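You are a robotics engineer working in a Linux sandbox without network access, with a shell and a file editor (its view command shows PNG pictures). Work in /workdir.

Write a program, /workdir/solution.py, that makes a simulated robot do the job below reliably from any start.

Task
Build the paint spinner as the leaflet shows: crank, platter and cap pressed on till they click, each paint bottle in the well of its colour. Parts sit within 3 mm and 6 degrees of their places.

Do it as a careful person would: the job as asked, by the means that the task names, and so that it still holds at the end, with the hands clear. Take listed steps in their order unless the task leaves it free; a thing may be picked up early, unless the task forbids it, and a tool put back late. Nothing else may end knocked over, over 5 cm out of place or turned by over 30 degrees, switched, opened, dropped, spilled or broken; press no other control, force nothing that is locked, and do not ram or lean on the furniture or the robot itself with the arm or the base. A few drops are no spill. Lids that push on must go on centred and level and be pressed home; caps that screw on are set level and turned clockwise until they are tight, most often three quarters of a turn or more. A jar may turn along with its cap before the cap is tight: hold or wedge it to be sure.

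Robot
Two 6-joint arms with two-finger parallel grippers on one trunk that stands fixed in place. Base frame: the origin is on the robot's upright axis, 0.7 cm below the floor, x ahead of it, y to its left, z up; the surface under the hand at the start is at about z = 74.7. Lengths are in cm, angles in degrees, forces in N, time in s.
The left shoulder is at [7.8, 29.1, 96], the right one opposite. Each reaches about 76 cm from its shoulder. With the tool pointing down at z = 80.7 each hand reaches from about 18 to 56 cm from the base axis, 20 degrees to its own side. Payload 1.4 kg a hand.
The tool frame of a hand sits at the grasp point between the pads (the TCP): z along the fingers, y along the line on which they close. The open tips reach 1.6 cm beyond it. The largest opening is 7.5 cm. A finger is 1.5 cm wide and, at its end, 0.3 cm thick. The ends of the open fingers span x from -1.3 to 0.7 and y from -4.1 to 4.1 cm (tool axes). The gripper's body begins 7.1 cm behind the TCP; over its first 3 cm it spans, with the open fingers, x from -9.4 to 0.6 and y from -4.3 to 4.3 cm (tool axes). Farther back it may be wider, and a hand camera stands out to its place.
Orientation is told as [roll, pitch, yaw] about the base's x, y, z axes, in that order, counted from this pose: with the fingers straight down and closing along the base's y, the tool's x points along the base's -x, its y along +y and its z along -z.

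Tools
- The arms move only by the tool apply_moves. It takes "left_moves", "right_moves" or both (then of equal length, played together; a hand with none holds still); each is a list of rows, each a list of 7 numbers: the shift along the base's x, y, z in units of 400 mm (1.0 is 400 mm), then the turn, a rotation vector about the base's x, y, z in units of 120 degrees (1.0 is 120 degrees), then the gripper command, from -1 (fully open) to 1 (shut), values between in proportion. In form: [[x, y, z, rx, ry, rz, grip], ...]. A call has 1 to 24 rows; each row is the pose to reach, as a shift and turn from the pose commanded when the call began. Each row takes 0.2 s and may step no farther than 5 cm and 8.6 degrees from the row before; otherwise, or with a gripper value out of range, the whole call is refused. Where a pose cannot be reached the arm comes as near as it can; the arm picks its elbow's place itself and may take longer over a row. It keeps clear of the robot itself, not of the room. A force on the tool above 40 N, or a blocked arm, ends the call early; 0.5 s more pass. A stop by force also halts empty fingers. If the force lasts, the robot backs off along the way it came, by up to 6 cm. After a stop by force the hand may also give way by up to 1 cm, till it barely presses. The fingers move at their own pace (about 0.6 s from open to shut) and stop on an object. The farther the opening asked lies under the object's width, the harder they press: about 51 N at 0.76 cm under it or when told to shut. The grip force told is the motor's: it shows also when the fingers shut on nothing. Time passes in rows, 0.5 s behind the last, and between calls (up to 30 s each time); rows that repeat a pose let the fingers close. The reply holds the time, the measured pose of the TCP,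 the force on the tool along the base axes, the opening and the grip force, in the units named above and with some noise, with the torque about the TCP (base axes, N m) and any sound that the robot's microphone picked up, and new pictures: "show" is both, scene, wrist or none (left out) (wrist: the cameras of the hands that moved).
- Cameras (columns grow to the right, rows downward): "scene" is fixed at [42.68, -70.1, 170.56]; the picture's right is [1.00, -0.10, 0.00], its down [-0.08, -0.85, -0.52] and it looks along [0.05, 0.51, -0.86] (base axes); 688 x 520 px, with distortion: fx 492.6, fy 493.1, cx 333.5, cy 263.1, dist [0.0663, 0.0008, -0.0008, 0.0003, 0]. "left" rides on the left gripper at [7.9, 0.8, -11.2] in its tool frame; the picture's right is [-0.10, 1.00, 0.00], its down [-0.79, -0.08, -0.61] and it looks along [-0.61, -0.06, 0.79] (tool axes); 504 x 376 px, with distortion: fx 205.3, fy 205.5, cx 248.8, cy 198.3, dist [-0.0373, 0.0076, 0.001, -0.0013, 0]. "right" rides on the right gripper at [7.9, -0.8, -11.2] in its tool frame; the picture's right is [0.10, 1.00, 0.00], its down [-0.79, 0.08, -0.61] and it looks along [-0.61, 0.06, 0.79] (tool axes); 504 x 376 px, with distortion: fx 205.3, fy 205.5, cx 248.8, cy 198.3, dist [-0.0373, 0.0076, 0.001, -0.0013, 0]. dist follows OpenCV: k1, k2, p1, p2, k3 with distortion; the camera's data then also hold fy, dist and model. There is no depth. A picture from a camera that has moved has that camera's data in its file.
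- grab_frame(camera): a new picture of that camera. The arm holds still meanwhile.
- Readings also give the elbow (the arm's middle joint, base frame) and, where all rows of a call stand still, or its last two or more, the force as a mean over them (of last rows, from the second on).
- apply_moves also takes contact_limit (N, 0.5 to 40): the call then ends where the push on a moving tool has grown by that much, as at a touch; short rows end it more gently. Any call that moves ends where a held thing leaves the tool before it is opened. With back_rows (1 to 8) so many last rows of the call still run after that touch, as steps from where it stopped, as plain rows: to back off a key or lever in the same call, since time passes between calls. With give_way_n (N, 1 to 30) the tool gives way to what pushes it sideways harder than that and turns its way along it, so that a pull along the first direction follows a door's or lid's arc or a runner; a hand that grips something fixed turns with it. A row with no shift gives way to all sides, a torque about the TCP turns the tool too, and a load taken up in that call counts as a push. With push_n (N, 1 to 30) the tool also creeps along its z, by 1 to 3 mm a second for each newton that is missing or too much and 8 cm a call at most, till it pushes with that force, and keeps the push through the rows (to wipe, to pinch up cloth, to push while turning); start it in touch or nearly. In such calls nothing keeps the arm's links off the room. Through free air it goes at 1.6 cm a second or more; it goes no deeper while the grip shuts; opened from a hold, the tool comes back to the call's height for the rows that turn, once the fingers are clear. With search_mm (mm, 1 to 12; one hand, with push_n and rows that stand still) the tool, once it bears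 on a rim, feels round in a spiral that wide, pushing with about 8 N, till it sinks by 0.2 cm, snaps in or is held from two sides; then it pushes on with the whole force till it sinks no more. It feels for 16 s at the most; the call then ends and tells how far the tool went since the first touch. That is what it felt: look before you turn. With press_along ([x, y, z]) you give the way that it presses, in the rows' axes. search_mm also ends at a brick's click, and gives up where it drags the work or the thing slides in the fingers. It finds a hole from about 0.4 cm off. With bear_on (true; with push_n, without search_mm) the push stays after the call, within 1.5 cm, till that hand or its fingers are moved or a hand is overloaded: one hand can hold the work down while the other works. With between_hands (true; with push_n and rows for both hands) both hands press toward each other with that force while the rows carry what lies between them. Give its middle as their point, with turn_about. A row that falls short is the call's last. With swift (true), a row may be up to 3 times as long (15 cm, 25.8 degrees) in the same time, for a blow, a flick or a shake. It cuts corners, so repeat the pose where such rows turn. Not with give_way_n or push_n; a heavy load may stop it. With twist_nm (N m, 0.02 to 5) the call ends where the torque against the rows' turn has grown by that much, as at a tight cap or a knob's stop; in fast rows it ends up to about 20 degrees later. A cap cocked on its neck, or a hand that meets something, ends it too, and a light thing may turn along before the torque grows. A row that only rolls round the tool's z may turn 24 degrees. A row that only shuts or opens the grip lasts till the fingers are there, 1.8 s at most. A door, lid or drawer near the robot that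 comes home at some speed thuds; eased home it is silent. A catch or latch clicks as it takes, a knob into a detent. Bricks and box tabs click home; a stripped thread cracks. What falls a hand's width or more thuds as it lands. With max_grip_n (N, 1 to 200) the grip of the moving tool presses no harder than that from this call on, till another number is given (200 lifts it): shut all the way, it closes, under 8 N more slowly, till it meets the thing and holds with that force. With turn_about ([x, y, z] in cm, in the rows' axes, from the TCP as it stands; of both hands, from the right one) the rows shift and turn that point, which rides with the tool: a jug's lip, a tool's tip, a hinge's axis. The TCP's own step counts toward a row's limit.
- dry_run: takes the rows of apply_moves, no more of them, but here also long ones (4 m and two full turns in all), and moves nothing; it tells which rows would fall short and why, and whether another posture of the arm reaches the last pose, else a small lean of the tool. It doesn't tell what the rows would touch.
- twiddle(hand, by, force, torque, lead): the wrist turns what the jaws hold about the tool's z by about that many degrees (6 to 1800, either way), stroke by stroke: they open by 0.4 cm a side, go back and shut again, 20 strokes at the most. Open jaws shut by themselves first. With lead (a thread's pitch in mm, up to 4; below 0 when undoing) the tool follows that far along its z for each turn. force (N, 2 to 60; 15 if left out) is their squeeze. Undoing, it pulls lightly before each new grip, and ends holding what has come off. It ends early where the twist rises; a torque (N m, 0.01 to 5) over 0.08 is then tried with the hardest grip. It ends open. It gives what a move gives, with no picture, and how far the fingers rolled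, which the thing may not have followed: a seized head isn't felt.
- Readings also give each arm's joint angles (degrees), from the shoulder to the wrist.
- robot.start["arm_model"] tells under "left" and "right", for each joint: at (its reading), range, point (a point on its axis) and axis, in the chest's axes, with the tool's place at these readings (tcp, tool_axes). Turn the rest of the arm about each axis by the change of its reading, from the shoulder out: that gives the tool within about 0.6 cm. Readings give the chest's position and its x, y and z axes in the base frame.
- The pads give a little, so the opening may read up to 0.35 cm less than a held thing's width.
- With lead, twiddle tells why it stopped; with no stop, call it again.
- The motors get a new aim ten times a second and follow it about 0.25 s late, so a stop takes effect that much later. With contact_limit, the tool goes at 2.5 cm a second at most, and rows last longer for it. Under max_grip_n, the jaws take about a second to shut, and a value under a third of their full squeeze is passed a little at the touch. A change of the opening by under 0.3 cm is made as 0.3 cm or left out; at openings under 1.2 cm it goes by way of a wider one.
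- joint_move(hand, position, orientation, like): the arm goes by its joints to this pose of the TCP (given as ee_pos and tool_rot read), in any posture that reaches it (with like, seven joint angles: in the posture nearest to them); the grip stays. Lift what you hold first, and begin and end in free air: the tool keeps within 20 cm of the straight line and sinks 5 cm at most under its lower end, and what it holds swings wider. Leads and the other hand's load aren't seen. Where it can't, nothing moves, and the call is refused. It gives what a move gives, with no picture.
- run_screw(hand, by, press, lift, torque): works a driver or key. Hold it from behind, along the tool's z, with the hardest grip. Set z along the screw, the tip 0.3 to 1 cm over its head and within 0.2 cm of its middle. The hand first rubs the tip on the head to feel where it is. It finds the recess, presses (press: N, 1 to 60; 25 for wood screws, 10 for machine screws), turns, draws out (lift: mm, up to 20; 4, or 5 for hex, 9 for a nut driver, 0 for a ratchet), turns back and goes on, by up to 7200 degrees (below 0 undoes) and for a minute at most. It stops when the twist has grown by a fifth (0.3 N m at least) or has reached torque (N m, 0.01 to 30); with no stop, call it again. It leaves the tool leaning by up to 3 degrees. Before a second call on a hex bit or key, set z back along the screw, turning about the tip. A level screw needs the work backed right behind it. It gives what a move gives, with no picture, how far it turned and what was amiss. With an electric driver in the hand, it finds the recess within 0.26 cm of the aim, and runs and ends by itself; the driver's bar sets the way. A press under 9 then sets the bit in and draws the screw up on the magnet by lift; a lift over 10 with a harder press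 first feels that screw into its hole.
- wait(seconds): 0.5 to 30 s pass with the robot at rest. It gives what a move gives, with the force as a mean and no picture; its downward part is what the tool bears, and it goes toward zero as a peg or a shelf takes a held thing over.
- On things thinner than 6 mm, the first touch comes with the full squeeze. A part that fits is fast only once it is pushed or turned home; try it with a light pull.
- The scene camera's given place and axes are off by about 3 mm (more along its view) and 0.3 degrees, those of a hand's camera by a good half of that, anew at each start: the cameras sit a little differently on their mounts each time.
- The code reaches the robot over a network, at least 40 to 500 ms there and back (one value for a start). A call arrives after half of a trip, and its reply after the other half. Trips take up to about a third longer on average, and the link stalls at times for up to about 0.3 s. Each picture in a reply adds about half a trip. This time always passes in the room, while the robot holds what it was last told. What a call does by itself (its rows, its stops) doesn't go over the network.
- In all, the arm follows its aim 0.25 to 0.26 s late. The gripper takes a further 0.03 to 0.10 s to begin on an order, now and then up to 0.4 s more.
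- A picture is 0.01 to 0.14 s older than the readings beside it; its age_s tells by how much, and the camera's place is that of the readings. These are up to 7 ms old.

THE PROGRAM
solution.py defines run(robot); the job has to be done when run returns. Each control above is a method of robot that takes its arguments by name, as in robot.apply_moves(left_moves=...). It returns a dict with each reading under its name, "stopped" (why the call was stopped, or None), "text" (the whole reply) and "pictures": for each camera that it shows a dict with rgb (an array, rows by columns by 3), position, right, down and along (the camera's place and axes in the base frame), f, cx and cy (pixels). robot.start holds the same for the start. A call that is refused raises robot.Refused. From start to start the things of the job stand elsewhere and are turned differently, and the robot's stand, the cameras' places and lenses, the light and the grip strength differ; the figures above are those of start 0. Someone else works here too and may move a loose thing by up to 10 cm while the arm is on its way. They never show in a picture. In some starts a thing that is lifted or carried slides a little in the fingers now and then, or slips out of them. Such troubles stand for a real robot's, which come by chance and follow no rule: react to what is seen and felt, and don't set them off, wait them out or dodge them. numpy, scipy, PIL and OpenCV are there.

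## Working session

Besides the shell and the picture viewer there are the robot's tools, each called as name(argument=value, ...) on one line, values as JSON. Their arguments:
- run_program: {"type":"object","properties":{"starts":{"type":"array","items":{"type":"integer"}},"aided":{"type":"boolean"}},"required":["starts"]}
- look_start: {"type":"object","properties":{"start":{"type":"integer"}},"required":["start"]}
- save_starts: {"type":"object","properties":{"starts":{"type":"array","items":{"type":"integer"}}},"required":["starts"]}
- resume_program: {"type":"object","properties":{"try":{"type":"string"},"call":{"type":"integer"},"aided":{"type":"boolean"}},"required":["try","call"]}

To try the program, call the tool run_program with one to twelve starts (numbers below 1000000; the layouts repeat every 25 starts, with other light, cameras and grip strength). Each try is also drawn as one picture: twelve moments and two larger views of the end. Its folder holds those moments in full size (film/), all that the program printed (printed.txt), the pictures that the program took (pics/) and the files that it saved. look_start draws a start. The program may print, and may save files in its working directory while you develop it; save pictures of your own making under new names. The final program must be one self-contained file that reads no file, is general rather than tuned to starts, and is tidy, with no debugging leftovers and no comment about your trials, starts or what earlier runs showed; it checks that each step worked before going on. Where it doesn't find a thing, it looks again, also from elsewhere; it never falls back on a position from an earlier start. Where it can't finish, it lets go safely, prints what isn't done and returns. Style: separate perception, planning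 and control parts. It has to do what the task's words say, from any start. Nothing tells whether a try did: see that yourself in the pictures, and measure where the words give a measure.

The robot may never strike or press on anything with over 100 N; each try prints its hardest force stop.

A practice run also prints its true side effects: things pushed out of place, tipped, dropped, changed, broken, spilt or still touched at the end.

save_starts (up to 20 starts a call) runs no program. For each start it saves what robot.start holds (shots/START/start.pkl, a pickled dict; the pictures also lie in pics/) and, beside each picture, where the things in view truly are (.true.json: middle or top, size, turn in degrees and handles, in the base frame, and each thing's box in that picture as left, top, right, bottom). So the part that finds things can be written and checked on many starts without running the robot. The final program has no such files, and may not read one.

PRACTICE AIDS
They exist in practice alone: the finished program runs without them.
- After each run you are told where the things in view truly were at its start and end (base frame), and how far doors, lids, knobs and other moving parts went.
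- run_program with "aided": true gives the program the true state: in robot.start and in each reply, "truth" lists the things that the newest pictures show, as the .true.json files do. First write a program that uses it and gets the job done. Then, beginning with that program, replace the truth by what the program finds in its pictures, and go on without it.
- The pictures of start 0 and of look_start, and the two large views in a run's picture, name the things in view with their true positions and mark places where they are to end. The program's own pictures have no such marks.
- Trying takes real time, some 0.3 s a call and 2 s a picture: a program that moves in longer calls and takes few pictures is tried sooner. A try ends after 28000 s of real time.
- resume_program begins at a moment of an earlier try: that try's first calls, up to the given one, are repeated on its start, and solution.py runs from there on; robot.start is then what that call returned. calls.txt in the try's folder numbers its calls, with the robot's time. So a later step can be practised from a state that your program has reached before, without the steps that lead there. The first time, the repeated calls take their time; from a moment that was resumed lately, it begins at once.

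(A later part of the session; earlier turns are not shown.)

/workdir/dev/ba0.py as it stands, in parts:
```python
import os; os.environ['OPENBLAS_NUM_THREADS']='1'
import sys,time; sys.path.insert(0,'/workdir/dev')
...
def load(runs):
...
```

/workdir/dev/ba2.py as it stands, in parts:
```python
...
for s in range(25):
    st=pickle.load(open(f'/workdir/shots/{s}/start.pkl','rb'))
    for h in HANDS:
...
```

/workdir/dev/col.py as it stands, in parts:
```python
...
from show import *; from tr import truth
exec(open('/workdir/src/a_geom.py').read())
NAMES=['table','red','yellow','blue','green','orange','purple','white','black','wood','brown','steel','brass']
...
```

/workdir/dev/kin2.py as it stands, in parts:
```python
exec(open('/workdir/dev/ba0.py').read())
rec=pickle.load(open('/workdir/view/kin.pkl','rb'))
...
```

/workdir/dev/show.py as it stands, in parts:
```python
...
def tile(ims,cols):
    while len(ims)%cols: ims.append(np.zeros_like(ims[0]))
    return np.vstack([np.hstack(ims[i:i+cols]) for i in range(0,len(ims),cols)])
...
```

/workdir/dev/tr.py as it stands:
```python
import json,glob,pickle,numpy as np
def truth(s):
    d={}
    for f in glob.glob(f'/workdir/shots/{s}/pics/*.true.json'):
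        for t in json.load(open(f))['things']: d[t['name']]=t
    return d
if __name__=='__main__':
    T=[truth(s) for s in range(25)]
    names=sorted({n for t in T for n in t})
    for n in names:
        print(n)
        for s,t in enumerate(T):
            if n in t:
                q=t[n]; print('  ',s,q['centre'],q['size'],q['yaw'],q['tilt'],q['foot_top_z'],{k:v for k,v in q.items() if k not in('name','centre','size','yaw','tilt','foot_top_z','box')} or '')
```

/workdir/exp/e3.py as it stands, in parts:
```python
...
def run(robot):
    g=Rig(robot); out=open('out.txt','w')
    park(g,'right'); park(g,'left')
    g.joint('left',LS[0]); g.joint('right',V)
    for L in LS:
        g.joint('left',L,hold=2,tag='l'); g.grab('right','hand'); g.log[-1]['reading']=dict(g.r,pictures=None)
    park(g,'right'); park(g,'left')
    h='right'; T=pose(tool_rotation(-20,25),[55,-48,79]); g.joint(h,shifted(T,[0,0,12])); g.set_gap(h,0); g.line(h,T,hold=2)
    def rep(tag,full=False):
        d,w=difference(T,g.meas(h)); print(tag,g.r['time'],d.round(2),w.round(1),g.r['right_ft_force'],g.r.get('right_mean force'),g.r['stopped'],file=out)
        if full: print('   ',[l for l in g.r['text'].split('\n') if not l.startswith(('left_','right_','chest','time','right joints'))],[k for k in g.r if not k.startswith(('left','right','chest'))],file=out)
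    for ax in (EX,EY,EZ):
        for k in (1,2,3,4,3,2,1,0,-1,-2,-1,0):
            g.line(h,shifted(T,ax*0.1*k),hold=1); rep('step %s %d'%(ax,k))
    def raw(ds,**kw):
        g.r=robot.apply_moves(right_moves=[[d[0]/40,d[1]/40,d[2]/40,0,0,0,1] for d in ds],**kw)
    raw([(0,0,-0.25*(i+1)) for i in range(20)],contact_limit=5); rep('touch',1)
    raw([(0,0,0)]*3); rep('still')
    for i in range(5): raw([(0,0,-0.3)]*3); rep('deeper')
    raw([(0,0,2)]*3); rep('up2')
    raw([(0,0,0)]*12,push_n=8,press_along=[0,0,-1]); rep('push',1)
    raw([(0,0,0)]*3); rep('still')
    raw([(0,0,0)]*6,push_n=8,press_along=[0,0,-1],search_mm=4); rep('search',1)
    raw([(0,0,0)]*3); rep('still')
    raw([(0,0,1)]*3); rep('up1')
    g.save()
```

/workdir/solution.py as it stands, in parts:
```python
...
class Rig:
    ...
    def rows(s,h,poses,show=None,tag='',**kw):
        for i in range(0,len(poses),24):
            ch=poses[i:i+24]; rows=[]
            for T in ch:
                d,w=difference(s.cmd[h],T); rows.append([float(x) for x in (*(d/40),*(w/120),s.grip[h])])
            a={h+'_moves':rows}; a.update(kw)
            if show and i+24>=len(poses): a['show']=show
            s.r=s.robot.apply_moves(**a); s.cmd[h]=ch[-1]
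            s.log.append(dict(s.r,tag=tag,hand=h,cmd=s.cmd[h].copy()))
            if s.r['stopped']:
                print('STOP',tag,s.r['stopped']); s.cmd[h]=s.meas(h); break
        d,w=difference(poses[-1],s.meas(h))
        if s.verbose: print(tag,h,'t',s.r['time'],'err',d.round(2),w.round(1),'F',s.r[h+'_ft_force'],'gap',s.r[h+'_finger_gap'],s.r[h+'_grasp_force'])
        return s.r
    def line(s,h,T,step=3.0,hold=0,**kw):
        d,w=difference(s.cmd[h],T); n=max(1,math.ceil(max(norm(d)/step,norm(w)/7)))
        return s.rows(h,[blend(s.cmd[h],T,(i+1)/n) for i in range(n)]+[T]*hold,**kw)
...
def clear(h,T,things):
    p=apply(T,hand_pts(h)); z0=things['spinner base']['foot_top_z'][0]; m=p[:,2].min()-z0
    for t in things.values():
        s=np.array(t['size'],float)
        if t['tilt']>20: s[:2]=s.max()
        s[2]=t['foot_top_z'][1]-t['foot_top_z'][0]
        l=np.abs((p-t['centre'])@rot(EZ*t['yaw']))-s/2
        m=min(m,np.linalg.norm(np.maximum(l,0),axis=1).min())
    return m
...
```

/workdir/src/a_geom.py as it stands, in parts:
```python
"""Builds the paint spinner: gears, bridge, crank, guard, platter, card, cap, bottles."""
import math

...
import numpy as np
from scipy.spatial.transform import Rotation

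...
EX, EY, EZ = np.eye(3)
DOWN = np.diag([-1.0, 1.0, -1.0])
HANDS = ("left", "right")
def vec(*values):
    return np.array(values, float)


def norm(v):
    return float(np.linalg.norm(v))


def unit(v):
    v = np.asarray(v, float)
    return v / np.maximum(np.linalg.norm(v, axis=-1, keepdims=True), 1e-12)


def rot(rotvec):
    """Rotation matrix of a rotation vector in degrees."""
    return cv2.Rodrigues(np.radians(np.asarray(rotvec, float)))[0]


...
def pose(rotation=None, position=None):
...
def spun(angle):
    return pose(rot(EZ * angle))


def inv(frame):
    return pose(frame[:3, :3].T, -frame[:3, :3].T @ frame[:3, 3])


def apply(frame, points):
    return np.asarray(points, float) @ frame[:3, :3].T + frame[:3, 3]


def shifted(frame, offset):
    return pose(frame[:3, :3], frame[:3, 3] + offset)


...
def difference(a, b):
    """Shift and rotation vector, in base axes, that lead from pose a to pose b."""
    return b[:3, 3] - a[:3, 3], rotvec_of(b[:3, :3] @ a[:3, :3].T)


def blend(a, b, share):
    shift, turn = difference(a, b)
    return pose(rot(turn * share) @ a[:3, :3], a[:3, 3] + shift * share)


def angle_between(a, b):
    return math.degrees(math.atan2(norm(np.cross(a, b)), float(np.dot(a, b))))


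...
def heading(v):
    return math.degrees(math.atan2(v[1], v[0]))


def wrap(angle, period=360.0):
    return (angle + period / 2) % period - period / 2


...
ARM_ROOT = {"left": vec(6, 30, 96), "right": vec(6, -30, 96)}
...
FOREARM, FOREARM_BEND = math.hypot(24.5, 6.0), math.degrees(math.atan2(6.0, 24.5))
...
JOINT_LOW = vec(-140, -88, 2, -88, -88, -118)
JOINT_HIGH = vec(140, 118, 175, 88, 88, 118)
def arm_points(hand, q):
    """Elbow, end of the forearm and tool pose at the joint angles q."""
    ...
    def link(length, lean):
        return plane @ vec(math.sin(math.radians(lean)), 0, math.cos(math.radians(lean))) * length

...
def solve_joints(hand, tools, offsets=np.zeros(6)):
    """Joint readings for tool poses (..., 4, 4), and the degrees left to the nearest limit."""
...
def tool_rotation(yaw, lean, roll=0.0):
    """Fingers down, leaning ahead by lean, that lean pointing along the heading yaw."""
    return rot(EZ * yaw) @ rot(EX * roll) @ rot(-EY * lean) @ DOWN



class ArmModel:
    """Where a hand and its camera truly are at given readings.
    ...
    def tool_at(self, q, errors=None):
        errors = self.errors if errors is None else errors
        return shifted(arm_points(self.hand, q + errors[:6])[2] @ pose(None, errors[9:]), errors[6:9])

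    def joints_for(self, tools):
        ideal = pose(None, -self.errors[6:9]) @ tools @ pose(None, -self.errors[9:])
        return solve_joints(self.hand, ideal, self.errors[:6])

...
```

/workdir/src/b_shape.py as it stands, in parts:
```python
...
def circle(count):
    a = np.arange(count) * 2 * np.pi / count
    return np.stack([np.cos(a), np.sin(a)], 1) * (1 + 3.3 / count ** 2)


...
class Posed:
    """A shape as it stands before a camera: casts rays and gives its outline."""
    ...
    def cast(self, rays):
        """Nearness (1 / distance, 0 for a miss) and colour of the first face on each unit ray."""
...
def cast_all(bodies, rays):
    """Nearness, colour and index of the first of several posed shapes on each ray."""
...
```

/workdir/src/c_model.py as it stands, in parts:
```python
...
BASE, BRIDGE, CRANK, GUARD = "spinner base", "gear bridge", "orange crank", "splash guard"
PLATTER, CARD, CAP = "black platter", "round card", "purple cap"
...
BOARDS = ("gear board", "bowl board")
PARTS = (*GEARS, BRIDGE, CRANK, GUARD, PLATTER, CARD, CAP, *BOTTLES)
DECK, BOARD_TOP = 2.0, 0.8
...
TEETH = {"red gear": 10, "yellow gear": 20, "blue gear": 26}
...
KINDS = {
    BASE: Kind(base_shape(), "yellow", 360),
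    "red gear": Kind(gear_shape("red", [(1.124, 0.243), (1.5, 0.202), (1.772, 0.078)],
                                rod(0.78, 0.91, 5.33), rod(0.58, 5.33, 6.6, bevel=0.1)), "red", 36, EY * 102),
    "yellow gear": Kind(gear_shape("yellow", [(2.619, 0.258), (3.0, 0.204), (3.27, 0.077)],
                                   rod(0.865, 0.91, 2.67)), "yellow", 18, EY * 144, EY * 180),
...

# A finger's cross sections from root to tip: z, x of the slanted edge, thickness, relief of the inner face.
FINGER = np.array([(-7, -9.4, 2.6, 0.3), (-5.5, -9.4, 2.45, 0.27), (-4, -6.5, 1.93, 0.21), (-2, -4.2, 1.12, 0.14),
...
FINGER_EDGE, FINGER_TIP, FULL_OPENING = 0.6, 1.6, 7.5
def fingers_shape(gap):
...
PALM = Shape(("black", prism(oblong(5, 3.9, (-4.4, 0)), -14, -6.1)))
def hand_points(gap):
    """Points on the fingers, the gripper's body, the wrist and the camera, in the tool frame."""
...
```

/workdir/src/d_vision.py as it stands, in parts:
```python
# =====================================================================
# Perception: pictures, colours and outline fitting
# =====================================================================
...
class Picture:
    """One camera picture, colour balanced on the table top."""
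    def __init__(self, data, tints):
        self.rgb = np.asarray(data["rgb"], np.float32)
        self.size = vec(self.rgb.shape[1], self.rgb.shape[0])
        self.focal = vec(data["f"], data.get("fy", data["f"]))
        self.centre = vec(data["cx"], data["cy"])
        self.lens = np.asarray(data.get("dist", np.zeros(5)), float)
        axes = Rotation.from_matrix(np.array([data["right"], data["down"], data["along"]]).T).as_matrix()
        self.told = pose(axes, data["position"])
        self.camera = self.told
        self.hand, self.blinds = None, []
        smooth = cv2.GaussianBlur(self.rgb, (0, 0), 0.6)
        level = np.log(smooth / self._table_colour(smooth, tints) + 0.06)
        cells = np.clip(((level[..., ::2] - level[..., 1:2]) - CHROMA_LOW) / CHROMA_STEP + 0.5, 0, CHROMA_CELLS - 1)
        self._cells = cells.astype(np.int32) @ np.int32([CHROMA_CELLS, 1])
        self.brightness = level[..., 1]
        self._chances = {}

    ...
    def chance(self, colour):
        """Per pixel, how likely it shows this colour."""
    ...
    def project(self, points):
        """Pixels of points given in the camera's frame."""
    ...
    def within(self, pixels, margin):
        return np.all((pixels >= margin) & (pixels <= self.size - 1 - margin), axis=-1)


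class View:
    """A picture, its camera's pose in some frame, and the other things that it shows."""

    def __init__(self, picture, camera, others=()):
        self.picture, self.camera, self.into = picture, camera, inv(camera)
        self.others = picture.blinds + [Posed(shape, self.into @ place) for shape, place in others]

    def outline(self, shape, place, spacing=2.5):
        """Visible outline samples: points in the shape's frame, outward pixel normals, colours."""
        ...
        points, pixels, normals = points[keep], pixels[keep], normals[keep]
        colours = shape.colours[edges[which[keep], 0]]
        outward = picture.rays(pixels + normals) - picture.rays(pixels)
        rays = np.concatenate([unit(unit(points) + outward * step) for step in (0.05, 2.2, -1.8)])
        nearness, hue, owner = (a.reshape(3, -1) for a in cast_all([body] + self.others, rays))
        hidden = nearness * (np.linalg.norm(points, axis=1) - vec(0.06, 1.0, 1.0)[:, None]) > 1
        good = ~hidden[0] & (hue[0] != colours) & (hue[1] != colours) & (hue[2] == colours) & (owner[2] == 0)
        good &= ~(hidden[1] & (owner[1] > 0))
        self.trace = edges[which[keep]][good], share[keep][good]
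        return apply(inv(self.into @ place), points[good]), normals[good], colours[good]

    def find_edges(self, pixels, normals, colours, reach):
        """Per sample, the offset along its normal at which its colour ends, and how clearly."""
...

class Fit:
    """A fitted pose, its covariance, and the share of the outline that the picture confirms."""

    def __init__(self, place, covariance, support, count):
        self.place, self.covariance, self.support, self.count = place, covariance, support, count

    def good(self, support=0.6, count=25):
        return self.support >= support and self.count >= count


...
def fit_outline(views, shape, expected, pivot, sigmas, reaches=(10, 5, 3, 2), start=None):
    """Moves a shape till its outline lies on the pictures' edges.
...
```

```bash
cd /workdir && python3 - <<'E'
p='src/d_vision.py'; s=open(p).read()
s=s.replace('''        self.hand, self.blinds = None, []
''','''        self.tool, self.blinds = None, []
''')
s=s.replace('''        self.trace = edges[which[keep]][good], share[keep][good]
''','''        self.trace = edges[which[keep]][good], share[keep][good]  #DEV
''')
s=s.replace('''

class Fit:''','''
    def polygons(self, shape, place):
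        """Colour and pixel hull of each solid, in the order in which to paint them."""
        points = apply(self.into @ place, shape.points)
        rank = apply(place, shape.points)[:, 2] - 0.05 * np.linalg.norm(points, axis=1)
        pixels = self.picture.project(points).astype(np.float32)
        return [(COLOURS[shape.colours[a]], cv2.convexHull(pixels[a:b])[:, 0])
                for a, b in sorted(shape.spans, key=lambda span: rank[span[0]:span[1]].mean())
                if points[a:b, 2].min() > 1]

    def fill(self, shape, place):
        """How well the inside of a shape has its colours, and the share of it that is in sight."""
        body = Posed(shape, self.into @ place)
        pixels = self.picture.project(body.points)
        low, high = pixels.min(0), pixels.max(0)
        if body.points[:, 2].min() < 1 or not self.picture.within(pixels, 0).any():
            return 0.0, 0.0
        pixels = low + (np.mgrid[0:20, 0:20].reshape(2, -1).T + 0.5) / 20 * (high - low)
        rays = self.picture.rays(pixels)
        nearness, colours = body.cast(rays)
        seen = (nearness > cast_all(self.others, rays)[0] * 0.98) & self.picture.within(pixels, 0)
        spots = np.rint(pixels[seen]).astype(int)
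        chances = [self.picture.chance(COLOURS[colour])[y, x] for colour, (x, y) in zip(colours[seen], spots)]
        return (float(np.mean(chances)), seen.sum() / (nearness > 0).sum()) if chances else (0.0, 0.0)


class Fit:''')
open(p,'w').write(s)
E
cat > src/e_find.py <<'E'


def fit_thing(view, name, expected, sigmas, reaches, pivot=None):
    """Fits one thing of the kit; a gear is tried with its teeth in several places."""
    kind = KINDS[name]
    pivot = pose(None, apply(expected, kind.shape.middle)) if pivot is None else pivot
    fits = [fit_outline([view], kind.shape, expected, pivot, sigmas, reaches)]
    if name in TEETH and 0.25 < fits[0].support < 0.9:
        for turn in (spun(kind.period * share) for share in (-0.25, 0.25, 0.5)):
            fits.append(fit_outline([view], kind.shape, expected @ turn, pivot, sigmas, (4, 3, 2, 2), fits[0].place @ turn))
    return max(fits, key=lambda fit: fit.support)


# =====================================================================
# Perception: finding things and keeping track of them
# =====================================================================

WORKSPACE = (vec(15, -80), vec(88, 80))


def match_template(picture, polygons, colour, slack):
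    """Slides painted polygons over the picture: the best score and its shift in pixels."""
    corners = np.concatenate([hull for _, hull in polygons])
    extent = max(np.ptp(corners, axis=0).max(), 4)
    scale = min(1.5, 48 / extent)
    origin = corners.min(0) - 5 / scale
    size = np.ceil(np.ptp(corners, axis=0) * scale).astype(int) + 11
    labels = np.full(size[::-1], 255, np.uint8)
    for name, hull in polygons:
        cv2.fillConvexPoly(labels, np.rint((hull - origin) * scale * 8).astype(np.int32), COLOUR_INDEX[name], shift=3)
    pad = int(min(slack * scale, 60)) + 14
    warp = np.column_stack([np.eye(2) * scale, pad - origin * scale])

    def share(name, mask):
        window = cv2.warpAffine(picture.chance(name), warp, tuple(map(int, size + 2 * pad)))
        return cv2.matchTemplate(window, mask.astype(np.float32) / np.float32(mask.sum()), cv2.TM_CCORR)

    inside = labels != 255
    around = cv2.dilate(inside.astype(np.uint8), np.ones((9, 9), np.uint8)).astype(bool) & ~inside
    shares = [share(COLOURS[k], labels == k) for k in np.unique(labels[inside]) if COLOURS[k] not in ("steel", "brass")]
    _, score, _, peak = cv2.minMaxLoc(np.mean(shares, axis=0) - share(colour, around))
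    return score, (np.array(peak) - pad) / scale


class Scene:
    """Where the things are: loose ones in the robot's frame, mounted ones in the frame of the base."""

    def __init__(self):
        self.table = ROUGH_TABLE_Z
        self.loose, self.mounted = {}, {}

    def place(self, name):
        return self.loose[BASE] @ self.mounted[name] if name in self.mounted else self.loose.get(name)

    def bodies(self, *without):
        return [(KINDS[name].shape, self.place(name)) for name in (*self.loose, *self.mounted) if name not in without]

    def view(self, picture, *without):
        return View(picture, picture.camera, self.bodies(*without))

    def _spot(self, picture, pixel, height):
        """The point at a height above the table that a pixel shows, or None outside the workspace."""
        eye, ray = picture.camera[:3, 3], picture.camera[:3, :3] @ picture.rays(pixel)[0]
        spot = eye + ray * (self.table + height - eye[2]) / min(ray[2], -1e-3)
        return spot if np.all((spot[:2] > WORKSPACE[0]) & (spot[:2] < WORKSPACE[1])) else None

    def _blobs(self, view, name):
        """Middles and half sizes of the patches of a thing's colour that nothing known explains."""
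        kind, picture = KINDS[name], view.picture
        mask = (picture.chance(kind.colour) > 0.5).astype(np.uint8)
        for shape, place in self.bodies(name) + picture.hand:
            for colour, hull in view.polygons(shape, place):
                if colour == kind.colour:
                    cv2.fillConvexPoly(mask, np.rint(hull).astype(np.int32), 0)
        large = kind.colour in ("white", "black", "wood", "green")
        mask = cv2.morphologyEx(mask, cv2.MORPH_OPEN, np.ones((5, 5) if large else (2, 2), np.uint8))
        _, _, stats, middles = cv2.connectedComponentsWithStats(mask)
        blobs = []
        for (_, _, width, height, count), middle in zip(stats[1:], middles[1:]):
            spot = self._spot(picture, middle, 2.0)
            if spot is not None:
                area = count * (apply(view.into, spot)[2] / picture.focal[0]) ** 2
                if (12 if large else 1) < area < 12 * kind.shape.radius ** 2:
                    blobs.append((area, middle, max(width, height) / 2))
        return [blob[1:] for blob in sorted(blobs, key=lambda blob: -blob[0])[:5]]

    def _guesses(self, view, name):
        """Poses in which the thing would cover a patch of its colour, the best first."""
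        kind, picture, guesses = KINDS[name], view.picture, []
        turns = np.arange(0, 360, 10 if kind.shape.radius > 10 else 20)
        if name in BOARDS:
            turns = heading(self.loose[BASE][:3, 0]) + np.arange(-40, 41, 10)
        stances = [spun(turn) @ stance for stance in kind.stances
                   for turn in ([0] if kind.round and abs(stance[2, 2]) > 0.99 else turns)]
        for middle, slack in self._blobs(view, name):
            for stance in stances:
                anchor = apply(stance, kind.anchor)
                height = anchor[2] + RESTING_HEIGHT.get(name, (0.4,))[0]
                spot = self._spot(picture, middle, height)
                polygons = spot is not None and view.polygons(kind.shape, shifted(stance, spot - anchor))
                if polygons:
                    score, shift = match_template(picture, polygons, kind.colour, slack)
                    spot = self._spot(picture, middle + shift, height)
                    if spot is not None and score > 0.3:
                        guesses.append((score, shifted(stance, spot - anchor)))
        return sorted(guesses, key=lambda guess: -guess[0])

    def find(self, name, pictures):
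        """Seeks a thing anywhere in the pictures and notes its pose; tells whether it was found."""
        kind, views = KINDS[name], [self.view(picture, name) for picture in pictures]
        height = RESTING_HEIGHT.get(name, (0.4, 0.5))[1]
        tilt = 0.3 if name in (BASE, *BOARDS) else 5.0
        best, best_score = None, 0.0
        for view in views:
            for _, guess in self._guesses(view, name)[:3]:
                scale = view.picture.focal[0] / norm(apply(view.into, guess[:3, 3]))
                reach = int(np.clip(scale * kind.shape.radius * 0.25, 4, 18))
                fit = fit_thing(view, name, guess, (2, 2, height, tilt, tilt, 15), (reach, reach // 2 + 2, 3, 2))
                fills = np.array([other.fill(kind.shape, fit.place) for other in views]) if fit.good(0.55) else None
                if fills is None or fills[views.index(view)].min() < 0.4:
                    continue
                fill = np.average(fills[:, 0], weights=fills[:, 1])
                score = fit.support * fill * (1 + 0.05 * math.log(scale * fills[views.index(view), 1] ** 2))
                DEV.note('cand', name, views.index(view), fit.place[:3, 3], fit.support, fit.count, fill, score)  #DEV
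                if fill > 0.5 and score > best_score:
                    best, best_score = fit.place, score
        if best is not None:
            self.loose[name] = best
        return best is not None

    def track(self, name, picture):
        """Refreshes a loose thing's pose from a close picture; tells whether it is seen there."""
        view = self.view(picture, name)
        fit = fit_thing(view, name, self.loose[name], (0.6, 0.6, 0.4, 5, 5, 8), (12, 7, 4, 2, 2))
        DEV.fit('track', view, name, fit)  #DEV
        if fit.good(0.7, 40) and view.fill(KINDS[name].shape, fit.place)[0] > 0.6:
            self.loose[name] = fit.place
            return True
        return self.find(name, [picture])


# =====================================================================
# Perception: calibrating an arm from its own pictures
# =====================================================================

ERROR_SIGMAS = vec(1, 1.5, 2, 5, 3, 4, 1.5, 1.5, 1.5, 0.15, 0.15, 0.2)
POSTURE_NOISE = vec(0.1, 0.1, 0.1, 0.2, 0.2, 0.2)


def fit_mount(model, pictures):
    """Corrects the camera's place on the hand by the outline of the open fingers."""
    views = [View(picture, model.mount, blind=False) for picture in pictures]
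    fit = fit_outline(views, fingers_shape(FULL_OPENING), np.eye(4), np.eye(4), (0.2, 0.2, 0.2, 0.05, 0.05, 0.05),
                      (9, 5, 3, 2))
    DEV.note('mount', fit.place[:3, 3], fit.support, (inv(fit.place) @ model.mount)[:3, 3])  #DEV
    if fit.good(0.4):
        model.mount = inv(fit.place) @ model.mount


def fit_errors(model, sightings):
    """Fits the arm's errors to (joints, true camera pose, covariance); gives each sighting's misfit."""
    def misfits(errors):
        return np.concatenate([weight @ np.concatenate(difference(model.tool_at(q, errors), camera @ inv(model.mount)))
                               for (q, camera, _), weight in zip(sightings, weights)] + [errors / ERROR_SIGMAS])

    weights = [np.linalg.inv(np.linalg.cholesky(spread + np.diag(POSTURE_NOISE ** 2))) for _, _, spread in sightings]
    result = least_squares(misfits, model.errors, loss="soft_l1", f_scale=2.0, x_scale=ERROR_SIGMAS, max_nfev=12)
    model.errors = result.x
    return np.linalg.norm(result.fun[:-12].reshape(-1, 6), axis=1)
E
python3 - <<'E'
p='/workdir/src/d_vision.py'; s=open(p).read()
s=s.replace("self.tool, self.blinds = None, []","self.hand = []")
s=s.replace('''others=()):''','''others=()):''').replace('''        self.others = picture.blinds + [Posed(shape, self.into @ place) for shape, place in others]''','''        self.others = [Posed(shape, self.into @ place) for shape, place in others]''')
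open(p,'w').write(s)
p='/workdir/src/e_find.py'; s=open(p).read()
s=s.replace("View(picture, picture.camera, self.bodies(*without))","View(picture, picture.camera, picture.hand + self.bodies(*without))").replace(", blind=False","")
open(p,'w').write(s)
p='/workdir/src/a_geom.py'; s=open(p).read()
s=s.replace("from scipy.spatial","from scipy.optimize import least_squares\nfrom scipy.spatial")
open(p,'w').write(s)
p='/workdir/src/c_model.py'; s=open(p).read()
s=s.replace("# A finger's cross","""# How high above the table a thing's foot is first sought, and how unsure that is.
RESTING_HEIGHT = {BASE: (0.0, 0.8), BRIDGE: (2.0, 0.8), CARD: (3.0, 1.0), **{board: (0.0, 0.2) for board in BOARDS}}

# A finger's cross""")
open(p,'w').write(s)
E
cat > src/f_plan.py <<'E'


# =====================================================================
# Planning: clearance, paths and places to look from
# =====================================================================

CRUISE_HEIGHT, CRUISE_RADIUS = 10.5, 56.0
PARKED = {"left": vec(60, -10, 105, 60, 0, 0), "right": vec(-60, -10, 105, 60, 0, 0)}


def clearance(scene, tools, points, *without):
    """For each tool pose, how far the given points of the hand stay from the table and the things on it."""
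    tools = np.asarray(tools)
    cloud = points @ np.swapaxes(tools[..., :3, :3], -1, -2) + tools[..., None, :3, 3]
    least = cloud[..., 2] - scene.table
    for shape, place in scene.bodies(*without):
        local = apply(inv(place), cloud)
        near = np.all((local > shape.points.min(0) - 3) & (local < shape.points.max(0) + 3), axis=-1)
        if near.any():
            least[near] = np.minimum(least[near], shape.distance(local[near]))
    return np.minimum(least.min(-1), 3.0)


def nearest_joints(model, tool):
    """Joints that reach a pose, or come close to it within their limits."""
    low = JOINT_LOW + (1, 1, FOREARM_BEND + 2, 1, 1, 1)
    return np.clip(model.joints_for(tool)[0], low, JOINT_HIGH - 1)


def between(a, b):
    """Joint postures from a (left out) to b, a few degrees apart."""
    return list(np.linspace(a, b, int(abs(b - a).max() / 3) + 2)[1:])


def climb(model, tool, points, floor):
    """Postures that raise the hand till all its points are above a floor, then draw it in."""
    path = [nearest_joints(model, tool)]
    while apply(model.tool_at(path[-1]), points)[:, 2].min() < floor and len(path) < 25:
        tool = shifted(tool, EZ * 1.5)
        path.append(nearest_joints(model, tool))
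    outward = model.outward(tool[:3, 3])
    for back in np.arange(2, norm(outward) - CRUISE_RADIUS, 2):
        path.append(nearest_joints(model, shifted(tool, -unit(outward) * back)))
    return path


def plan_path(scene, model, start, goal, points, *without):
    """Joint postures from one tool pose to another: straight if near and free, else over everything."""
    def room(path):
        return clearance(scene, [model.tool_at(q) for q in path], points, *without)

    path = between(nearest_joints(model, start), nearest_joints(model, goal))
    if norm(difference(start, goal)[0]) < 12 and room(path).min() > 1.2:
        return path
    for extra in (0, 3, 6, 10):
        floor = scene.table + CRUISE_HEIGHT + extra
        up, down = climb(model, start, points, floor), climb(model, goal, points, floor)
        across = between(up[-1], down[-1])
        lowest = min(apply(model.tool_at(q), points)[:, 2].min() for q in across)
        if room(across).min() > 1.2 and lowest > scene.table + CRUISE_HEIGHT - 1:
            break
    return up[1:] + across + down[-2::-1]


def look_pose(model, target, distance, turn=0.0, lean=0.0, floor=0.0):
    """A reachable tool pose whose camera has the target in the free half of its picture, or None."""
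    sight, points = rot(EY * -16) @ EZ, hand_points(FULL_OPENING)
    for farther, more in sorted(itertools.product(range(0, 24, 3), range(-20, 50, 5)), key=lambda c: c[0] * 3 + abs(c[1])):
        rotation = tool_rotation(heading(model.outward(target)) + turn, lean + more)
        tool = pose(rotation, target - rotation @ (model.mount[:3, 3] + sight * (distance + farther)))
        if model.joints_for(tool)[1] > 5 and apply(tool, points)[:, 2].min() > floor:
            return tool
    return None


def survey_poses(model, table, turn):
    """High tool poses from which the hand's camera sees that arm's side of the table."""
    side, poses = (1 if model.hand == "left" else -1), []
    for bearing, radius, height, lean in ((-50, 27, 24, 5), (-12, 48, 23, 22), (25, 48, 23, 22), (25, 27, 24, 5)):
        yaw = side * bearing + turn
        spot = ARM_ROOT[model.hand] * (1, 1, 0) + rot(EZ * yaw) @ vec(radius, 0, table + height)
        poses.append(pose(tool_rotation(yaw, lean), spot))
    return poses
E
cat > src/h_control.py <<'E'


# =====================================================================
# Control: one arm, in true (calibrated) poses
# =====================================================================

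class Link:
    """The robot and its latest readings."""

    def __init__(self, robot):
        self.robot, self.readings = robot, dict(robot.start)
        self.tints = {camera: [] for camera in (*HANDS, "scene")}
        self.clicks = 0

    def move(self, **arguments):
        reply = self.robot.apply_moves(**arguments)
        DEV.reply(arguments, reply)  #DEV
        self.readings.update(reply)
        self.clicks += "click" in reply["text"]
        return reply

    def picture(self, camera):
        reply = self.robot.grab_frame(camera=camera)
        DEV.reply(camera, reply)  #DEV
        return Picture(reply["pictures"][camera], self.tints[camera])


class Arm:
    def __init__(self, link, hand):
        self.link, self.hand = link, hand
        first = Picture(link.robot.start["pictures"][hand], link.tints[hand])
        self.model = ArmModel(hand, inv(self.reading) @ first.told)
        self.command, self.opening = self.reading, FULL_OPENING
        self.parked = False

    def read(self, name):
        return self.link.readings[f"{self.hand}_{name}"]

    @property
    def reading(self):
        turn = Rotation.from_euler("xyz", self.read("tool_rot"), degrees=True).as_matrix()
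        return pose(turn @ DOWN, self.read("ee_pos"))

    @property
    def joints(self):
        return solve_joints(self.hand, self.reading)[0]

    @property
    def tool(self):
        return self.model.tool_at(self.joints)

    @property
    def gap(self):
        return self.read("finger_gap")

    def picture(self):
        picture, tool = self.link.picture(self.hand), self.tool
        picture.camera = tool @ self.model.mount
        picture.hand = [(fingers_shape(self.gap), tool), (PALM, tool)]
        return picture

    def _play(self, aims, **options):
        """Sends commanded poses as rows; tells whether they all ran without a stop."""
        grip = float(np.clip(1 - 2 * self.opening / FULL_OPENING, -1, 1))
        for first in range(0, len(aims), 24):
            chunk = aims[first:first + 24]
            steps = [difference(self.command, aim) for aim in chunk]
            rows = [[*map(float, shift / 40), *map(float, turn / 120), grip] for shift, turn in steps]
            stopped = self.link.move(**{f"{self.hand}_moves": rows}, **options)["stopped"]
            if stopped or "push_n" in options:
                last = min([self.command] + chunk, key=lambda aim: stride(aim, self.reading, 1.0))
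                self.command = pose(last[:3, :3], self.reading[:3, 3])
                return not stopped
            self.command = chunk[-1]
        return True

    def follow(self, path, pace=4.0, **options):
        """Goes through joint postures at a pace in cm a row, gently at both ends."""
        aims = [self.command] + [arm_points(self.hand, q)[2] for q in path]
        marks = np.cumsum([0] + [stride(a, b, pace) + 1e-9 for a, b in zip(aims, aims[1:])])
        steps = np.ones(math.ceil(marks[-1]))
        steps = np.concatenate([[0.3, 0.65], steps[1:], [0.65, 0.3]]) if len(steps) > 1 else steps
        stations = np.interp(np.cumsum(steps) / steps.sum() * marks[-1], marks, np.arange(len(aims)))
        index = np.minimum(stations.astype(int), len(aims) - 2)
        return self._play([blend(aims[k], aims[k + 1], at - k) for k, at in zip(index, stations)], **options)

    def glide(self, goal, pace=1.5, **options):
        """Goes to a tool pose on a straight line."""
        start = self.tool
        count = math.ceil(stride(start, goal, 1.5) + 1e-6)
        path = [nearest_joints(self.model, blend(start, goal, (k + 1) / count)) for k in range(count)]
        return self.follow(path, pace, **options)

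    def trim(self):
        """In free air: takes the lag of the joints into the estimate of the commanded pose."""
        self.command = blend(self.command, self.reading, 1.0 if stride(self.command, self.reading, 0.5) > 1 else 0.5)

    def set_opening(self, opening, **options):
        self.opening = min(opening, FULL_OPENING)
        self._play([self.command] * 3, **options)


def stride(a, b, pace):
    """How many rows lie between two poses at a pace in cm a row."""
    shift, turn = difference(a, b)
    return max(norm(shift) / pace, norm(turn) / min(7.5, 3 + 3 * pace))
E
cat > src/i_task.py <<'E'


# =====================================================================
# Control: the job, step by step
# =====================================================================

class Trouble(Exception):
    """A step did not work."""


class Builder:
    def __init__(self, robot):
        self.link, self.scene = Link(robot), Scene()
        self.arms = [Arm(self.link, hand) for hand in HANDS]
        self.overviews = []

    def travel(self, arm, goal):
        for other in self.arms:
            if other is not arm:
                self.park(other)
        self.go(arm, goal)

    def go(self, arm, goal):
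        arm.parked = False
        for _ in range(3):
            done = arm.follow(plan_path(self.scene, arm.model, arm.tool, goal, hand_points(arm.gap)))
            arm.trim()
            if done:
                return
        raise Trouble(f"the {arm.hand} arm is blocked")

    def park(self, arm):
        if not arm.parked:
            self.go(arm, arm.model.tool_at(PARKED[arm.hand]))
            arm.parked = True

    def overview(self):
        for arm in self.arms:
            self.park(arm)
        return self.link.picture("scene")

    def tour(self, arm, turn=0.0):
        pictures = []
        for goal in survey_poses(arm.model, self.scene.table, turn):
            self.travel(arm, goal)
            pictures.append(arm.picture())
        return pictures

    def find_base(self):
        if not self.scene.find(BASE, [self.overview()]):
            raise Trouble("the base is not in sight")
        base = self.scene.loose[BASE]
        self.scene.table = base[2, 3]
        self.scene.loose[BASE] = shifted(spun(heading(base[:3, 0])), base[:3, 3])

    def calibrate(self, arm):
        scene, sightings, pictures = self.scene, [], []
        base = scene.loose[BASE]
        for along, distance, turn, lean in ((0, 30, 0, 10), (-5, 24, 50, 20), (4, 22, 25, 45), (0, 22, 0, 0),
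                                            (-4, 22, -25, 40), (5, 24, -50, 15)):
            goal = look_pose(arm.model, apply(base, (along, 0, DECK)), distance, turn, lean, scene.table + CRUISE_HEIGHT + 1)
            if goal is None:
                continue
            self.travel(arm, goal)
            pictures.append(arm.picture())
            view = scene.view(pictures[-1], BASE)
            fit = fit_thing(view, BASE, base, (1, 1, 1, 4, 4, 4), (30, 20, 12, 7, 4, 3, 2)[2 * bool(sightings):],
                            pose(None, arm.tool[:3, 3]))
            DEV.fit('calib', view, BASE, fit)  #DEV
            if fit.good(0.55, 120):
                sightings.append((arm.joints, base @ inv(fit.place) @ view.camera, fit.covariance))
                misfits = fit_errors(arm.model, sightings)
        fit_mount(arm.model, pictures)
        misfits = fit_errors(arm.model, sightings)
        DEV.note('errors', arm.hand, arm.model.errors, misfits)  #DEV

    def survey(self):
        self.find_base()
        for arm in self.arms:
            self.calibrate(arm)
            self.overviews += self.tour(arm)
        self.overviews.append(self.overview())
        DEV.dump('survey', (self.scene.table, self.scene.loose, [(p.data, p.camera, p.hand[0][1] if p.hand else None) for p in self.overviews], self.link.tints, DEV.truth))  #DEV
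        for name in (*PARTS, *BOARDS):
            self.scene.find(name, self.overviews)
            DEV.compare(name, self.scene.place(name))  #DEV


def run(robot):
    DEV.reply('start', robot.start)  #DEV
    Builder(robot).survey()
E
cat > src/z_dev.py <<'E'
import pickle, time, os
np.set_printoptions(precision=2, suppress=True, linewidth=200)
class Dev:
    def __init__(s): s.truth={}; s.calls=0; s.t=0; s.n=0; s.f=None; s.t0=time.time(); s.quiet=False
    def note(s,*a):
        if s.quiet: return
        if s.f is None: s.f=open('log.txt','w')
        print(f'[{s.calls} {s.t:.0f}s]',*[f'{x:.2f}' if isinstance(x,(float,np.floating)) else x for x in a],file=s.f,flush=True)
    def reply(s,args,r):
        if args!='start': s.calls+=1
        s.t=r.get('time',s.t)
        if r.get('pictures'):
            for t in r.get('truth',[]): s.truth[t['name']]=t
        if isinstance(args,dict):
            h='left' if 'left_moves' in args else 'right'; o={k:v for k,v in args.items() if not k.endswith('_moves')}
            extra={k:v for k,v in r.items() if not k.startswith(('left_','right_','chest')) and k not in('time','text','pictures','truth','stopped')}
            if o or r['stopped'] or extra: s.note('  .',h[0],len(args[h+'_moves']),np.array(args[h+'_moves'][-1][:3])*40,{k:v for k,v in o.items() if k!='press_along'},'F',r[h+'_ft_force'],'gap',r[h+'_finger_gap'],r[h+'_grasp_force'],(r['stopped'] or '')[:70],{k[:150]:str(v)[:200] for k,v in extra.items() if not k.startswith('stopped')} or '')
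    def dump(s,name,x): pickle.dump(x,open(name+'.pkl','wb'))
    def err(s,name,place):
        t=s.truth.get(name)
        if place is None: return 'MISSING'
        tilt=angle_between(place[:3,2],EZ); c=apply(place,KINDS[name].shape.middle)
        if t is None: return f'at {c} tilt {tilt:.1f}'
        return f"err {c-t['centre']} tilt {tilt:.1f}/{t['tilt']} yaw {wrap(heading(place[:3,0])-t['yaw'],KINDS[name].period or 1e-3):.1f}"
    def compare(s,name,place): s.note('cmp',name,s.err(name,place))
    def rel(s,name):
        if name not in s.truth or BASE not in s.truth: return ''
        b=s.truth[BASE]; t=s.truth[name]; B=pose(rot(EZ*b['yaw']),[*b['centre'][:2],b['foot_top_z'][0]])
        return f"TRUE {name} {apply(inv(B),[*t['centre'][:2],t['foot_top_z'][0]])} tilt {t['tilt']} yaw {wrap(t['yaw']-b['yaw']):.0f} base {b['centre'][:2]} {b['yaw']}"
    def fit(s,tag,view,name,fit):
        if s.quiet: return
        s.n+=1; s.note(f'fit#{s.n}',tag,name,fit.support,fit.count,'sd',np.sqrt(np.diag(fit.covariance)),s.err(name,fit.place))
        P=view.picture; k=2; im=cv2.resize(P.rgb[:,:,::-1].astype(np.uint8),None,fx=k,fy=k,interpolation=cv2.INTER_CUBIC)
        pts,n,c=view.outline(KINDS[name].shape,fit.place); px=P.project(apply(view.into@fit.place,pts))
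        if len(pts):
            off,cl=view.find_edges(px,n,c,3)
            for q,o,w in zip(px,off,cl):
                cv2.circle(im,tuple(int(v*16) for v in ((q+.5)*k-.5)),16,(0,255,0) if w>.3 and abs(o)<1 else (255,0,255) if w>.3 else (255,255,0),-1,cv2.LINE_AA,4)
        im=np.ascontiguousarray(im[::-1,::-1]); cv2.putText(im,f'{s.n} {tag} {name} {fit.support:.2f}',(5,745),0,1,(0,0,255),2)
        cv2.imwrite(f'fit{s.n:03d}.jpg',im)
DEV=Dev()
E
sed -i 's/^        self.rgb = np.asarray(data\["rgb"\], np.float32)/&\n        self.data = data  #DEV/' src/d_vision.py
cat > mk.sh <<'E'
#!/bin/bash
# ./mk.sh -> dev build ; ./mk.sh final -> clean build
cd /workdir
if [ "$1" = final ]; then cat src/[a-y]*.py | grep -v '#DEV' > solution.py; else cat src/[a-z]*.py $1 > solution.py; fi
python3 -m py_compile solution.py && rm -rf __pycache__
E
./mk.sh; ls src; grep -n "^# [A-Z].*" solution.py | head -30
```

```text
a_geom.py
b0_colour.py
b_shape.py
c_model.py
d_vision.py
e_find.py
f_plan.py
h_control.py
i_task.py
z_dev.py
10:# Geometry (cm, degrees; a pose is a 4 x 4 matrix)
99:# Arm kinematics
174:# Colours
177:# Hue families as strokes (from, to, width) in (log red/green, log blue/green), table top = (0, 0).
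198:# Shapes: every thing is a few solids, each lofted through a closed loop of rings
349:# The kit and the hand (a thing's frame is at its bottom centre, z up)
456:# How high above the table a thing's foot is first sought, and how unsure that is.
459:# A finger's cross sections from root to tip: z, x of the slanted edge, thickness, relief of the inner face.
493:# Perception: pictures, colours and outline fitting
749:# Perception: finding things and keeping track of them
877:# Perception: calibrating an arm from its own pictures
907:# Planning: clearance, paths and places to look from
990:# Control: one arm, in true (calibrated) poses
1096:# Control: the job, step by step
```

```bash
cd /workdir && cat > dev/t_base.py <<'E'
import os; os.environ['OPENBLAS_NUM_THREADS']='1'
import sys; sys.path.insert(0,'/workdir/dev')
exec(open('/workdir/solution.py').read())
from tr import truth
DEV.quiet=True
for s in range(25):
    st=pickle.load(open(f'/workdir/shots/{s}/start.pkl','rb')); DEV.truth=truth(s); t0=time.time()
    sc=Scene(); sc.find(BASE,[Picture(st['pictures']['scene'],[])]); print(s,DEV.err(BASE,sc.place(BASE)),round(time.time()-t0,1))
E
python3 dev/t_base.py
```

```text
0 err [ 0.72 -0.24 -0.47] tilt 0.2/0 yaw -0.1 0.7
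1 MISSING 0.4
2 err [0.55 0.31 0.8 ] tilt 0.3/0 yaw -0.3 0.5
3 MISSING 0.4
4 MISSING 0.4
5 MISSING 0.3
6 err [-0.25 -0.04 -0.66] tilt 0.2/0 yaw -0.4 0.5
7 err [0.45 0.19 0.28] tilt 0.1/0 yaw 0.3 0.3
8 err [-0.54 -0.15  0.26] tilt 0.1/0 yaw 0.0 0.5
9 err [ 1.05 -0.14  0.65] tilt 0.2/0 yaw 0.3 0.5
10 err [ 0.67  0.3  -0.07] tilt 0.1/0 yaw -0.1 0.4
11 err [-0.2   0.33  0.9 ] tilt 0.3/0 yaw -0.3 0.6
12 err [-0.1   0.58  1.  ] tilt 0.3/0 yaw -0.1 0.5
13 MISSING 0.4
14 err [-0.65  0.07 -0.01] tilt 0.1/0 yaw 0.3 0.5
15 MISSING 0.4
16 err [0.23 0.83 0.39] tilt 0.3/0 yaw 0.0 0.5
17 err [-0.59 -0.28  0.08] tilt 0.2/0 yaw -0.7 0.5
18 err [-0.23  0.54 -0.28] tilt 0.2/0 yaw 0.1 0.4
19 err [0.24 0.1  0.28] tilt 0.3/0 yaw -0.0 0.5
20 err [-0.36 -0.57  0.57] tilt 0.1/0 yaw -0.6 0.4
21 err [-0.11 -0.43 -0.27] tilt 0.2/0 yaw -0.3 0.6
22 err [-0.57  0.5   0.05] tilt 0.1/0 yaw 0.2 0.4
23 err [-0.51  0.01 -0.36] tilt 0.3/0 yaw -0.0 0.4
24 err [ 1.    1.44 -0.11] tilt 0.1/0 yaw 0.4 0.6
```

```bash
cd /workdir && sed -i 's/^import math/import itertools\nimport math/' src/a_geom.py && ./mk.sh && python3 -c "
import cv2,sys; sys.path.insert(0,'dev')
from show import tile
cv2.imwrite('view/v.png',tile([cv2.resize(cv2.imread(f'shots/{s}/pics/000_scene.png'),(500,378)) for s in (1,3,4,5,13,15)],3))"
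```

```text
(no output)
```

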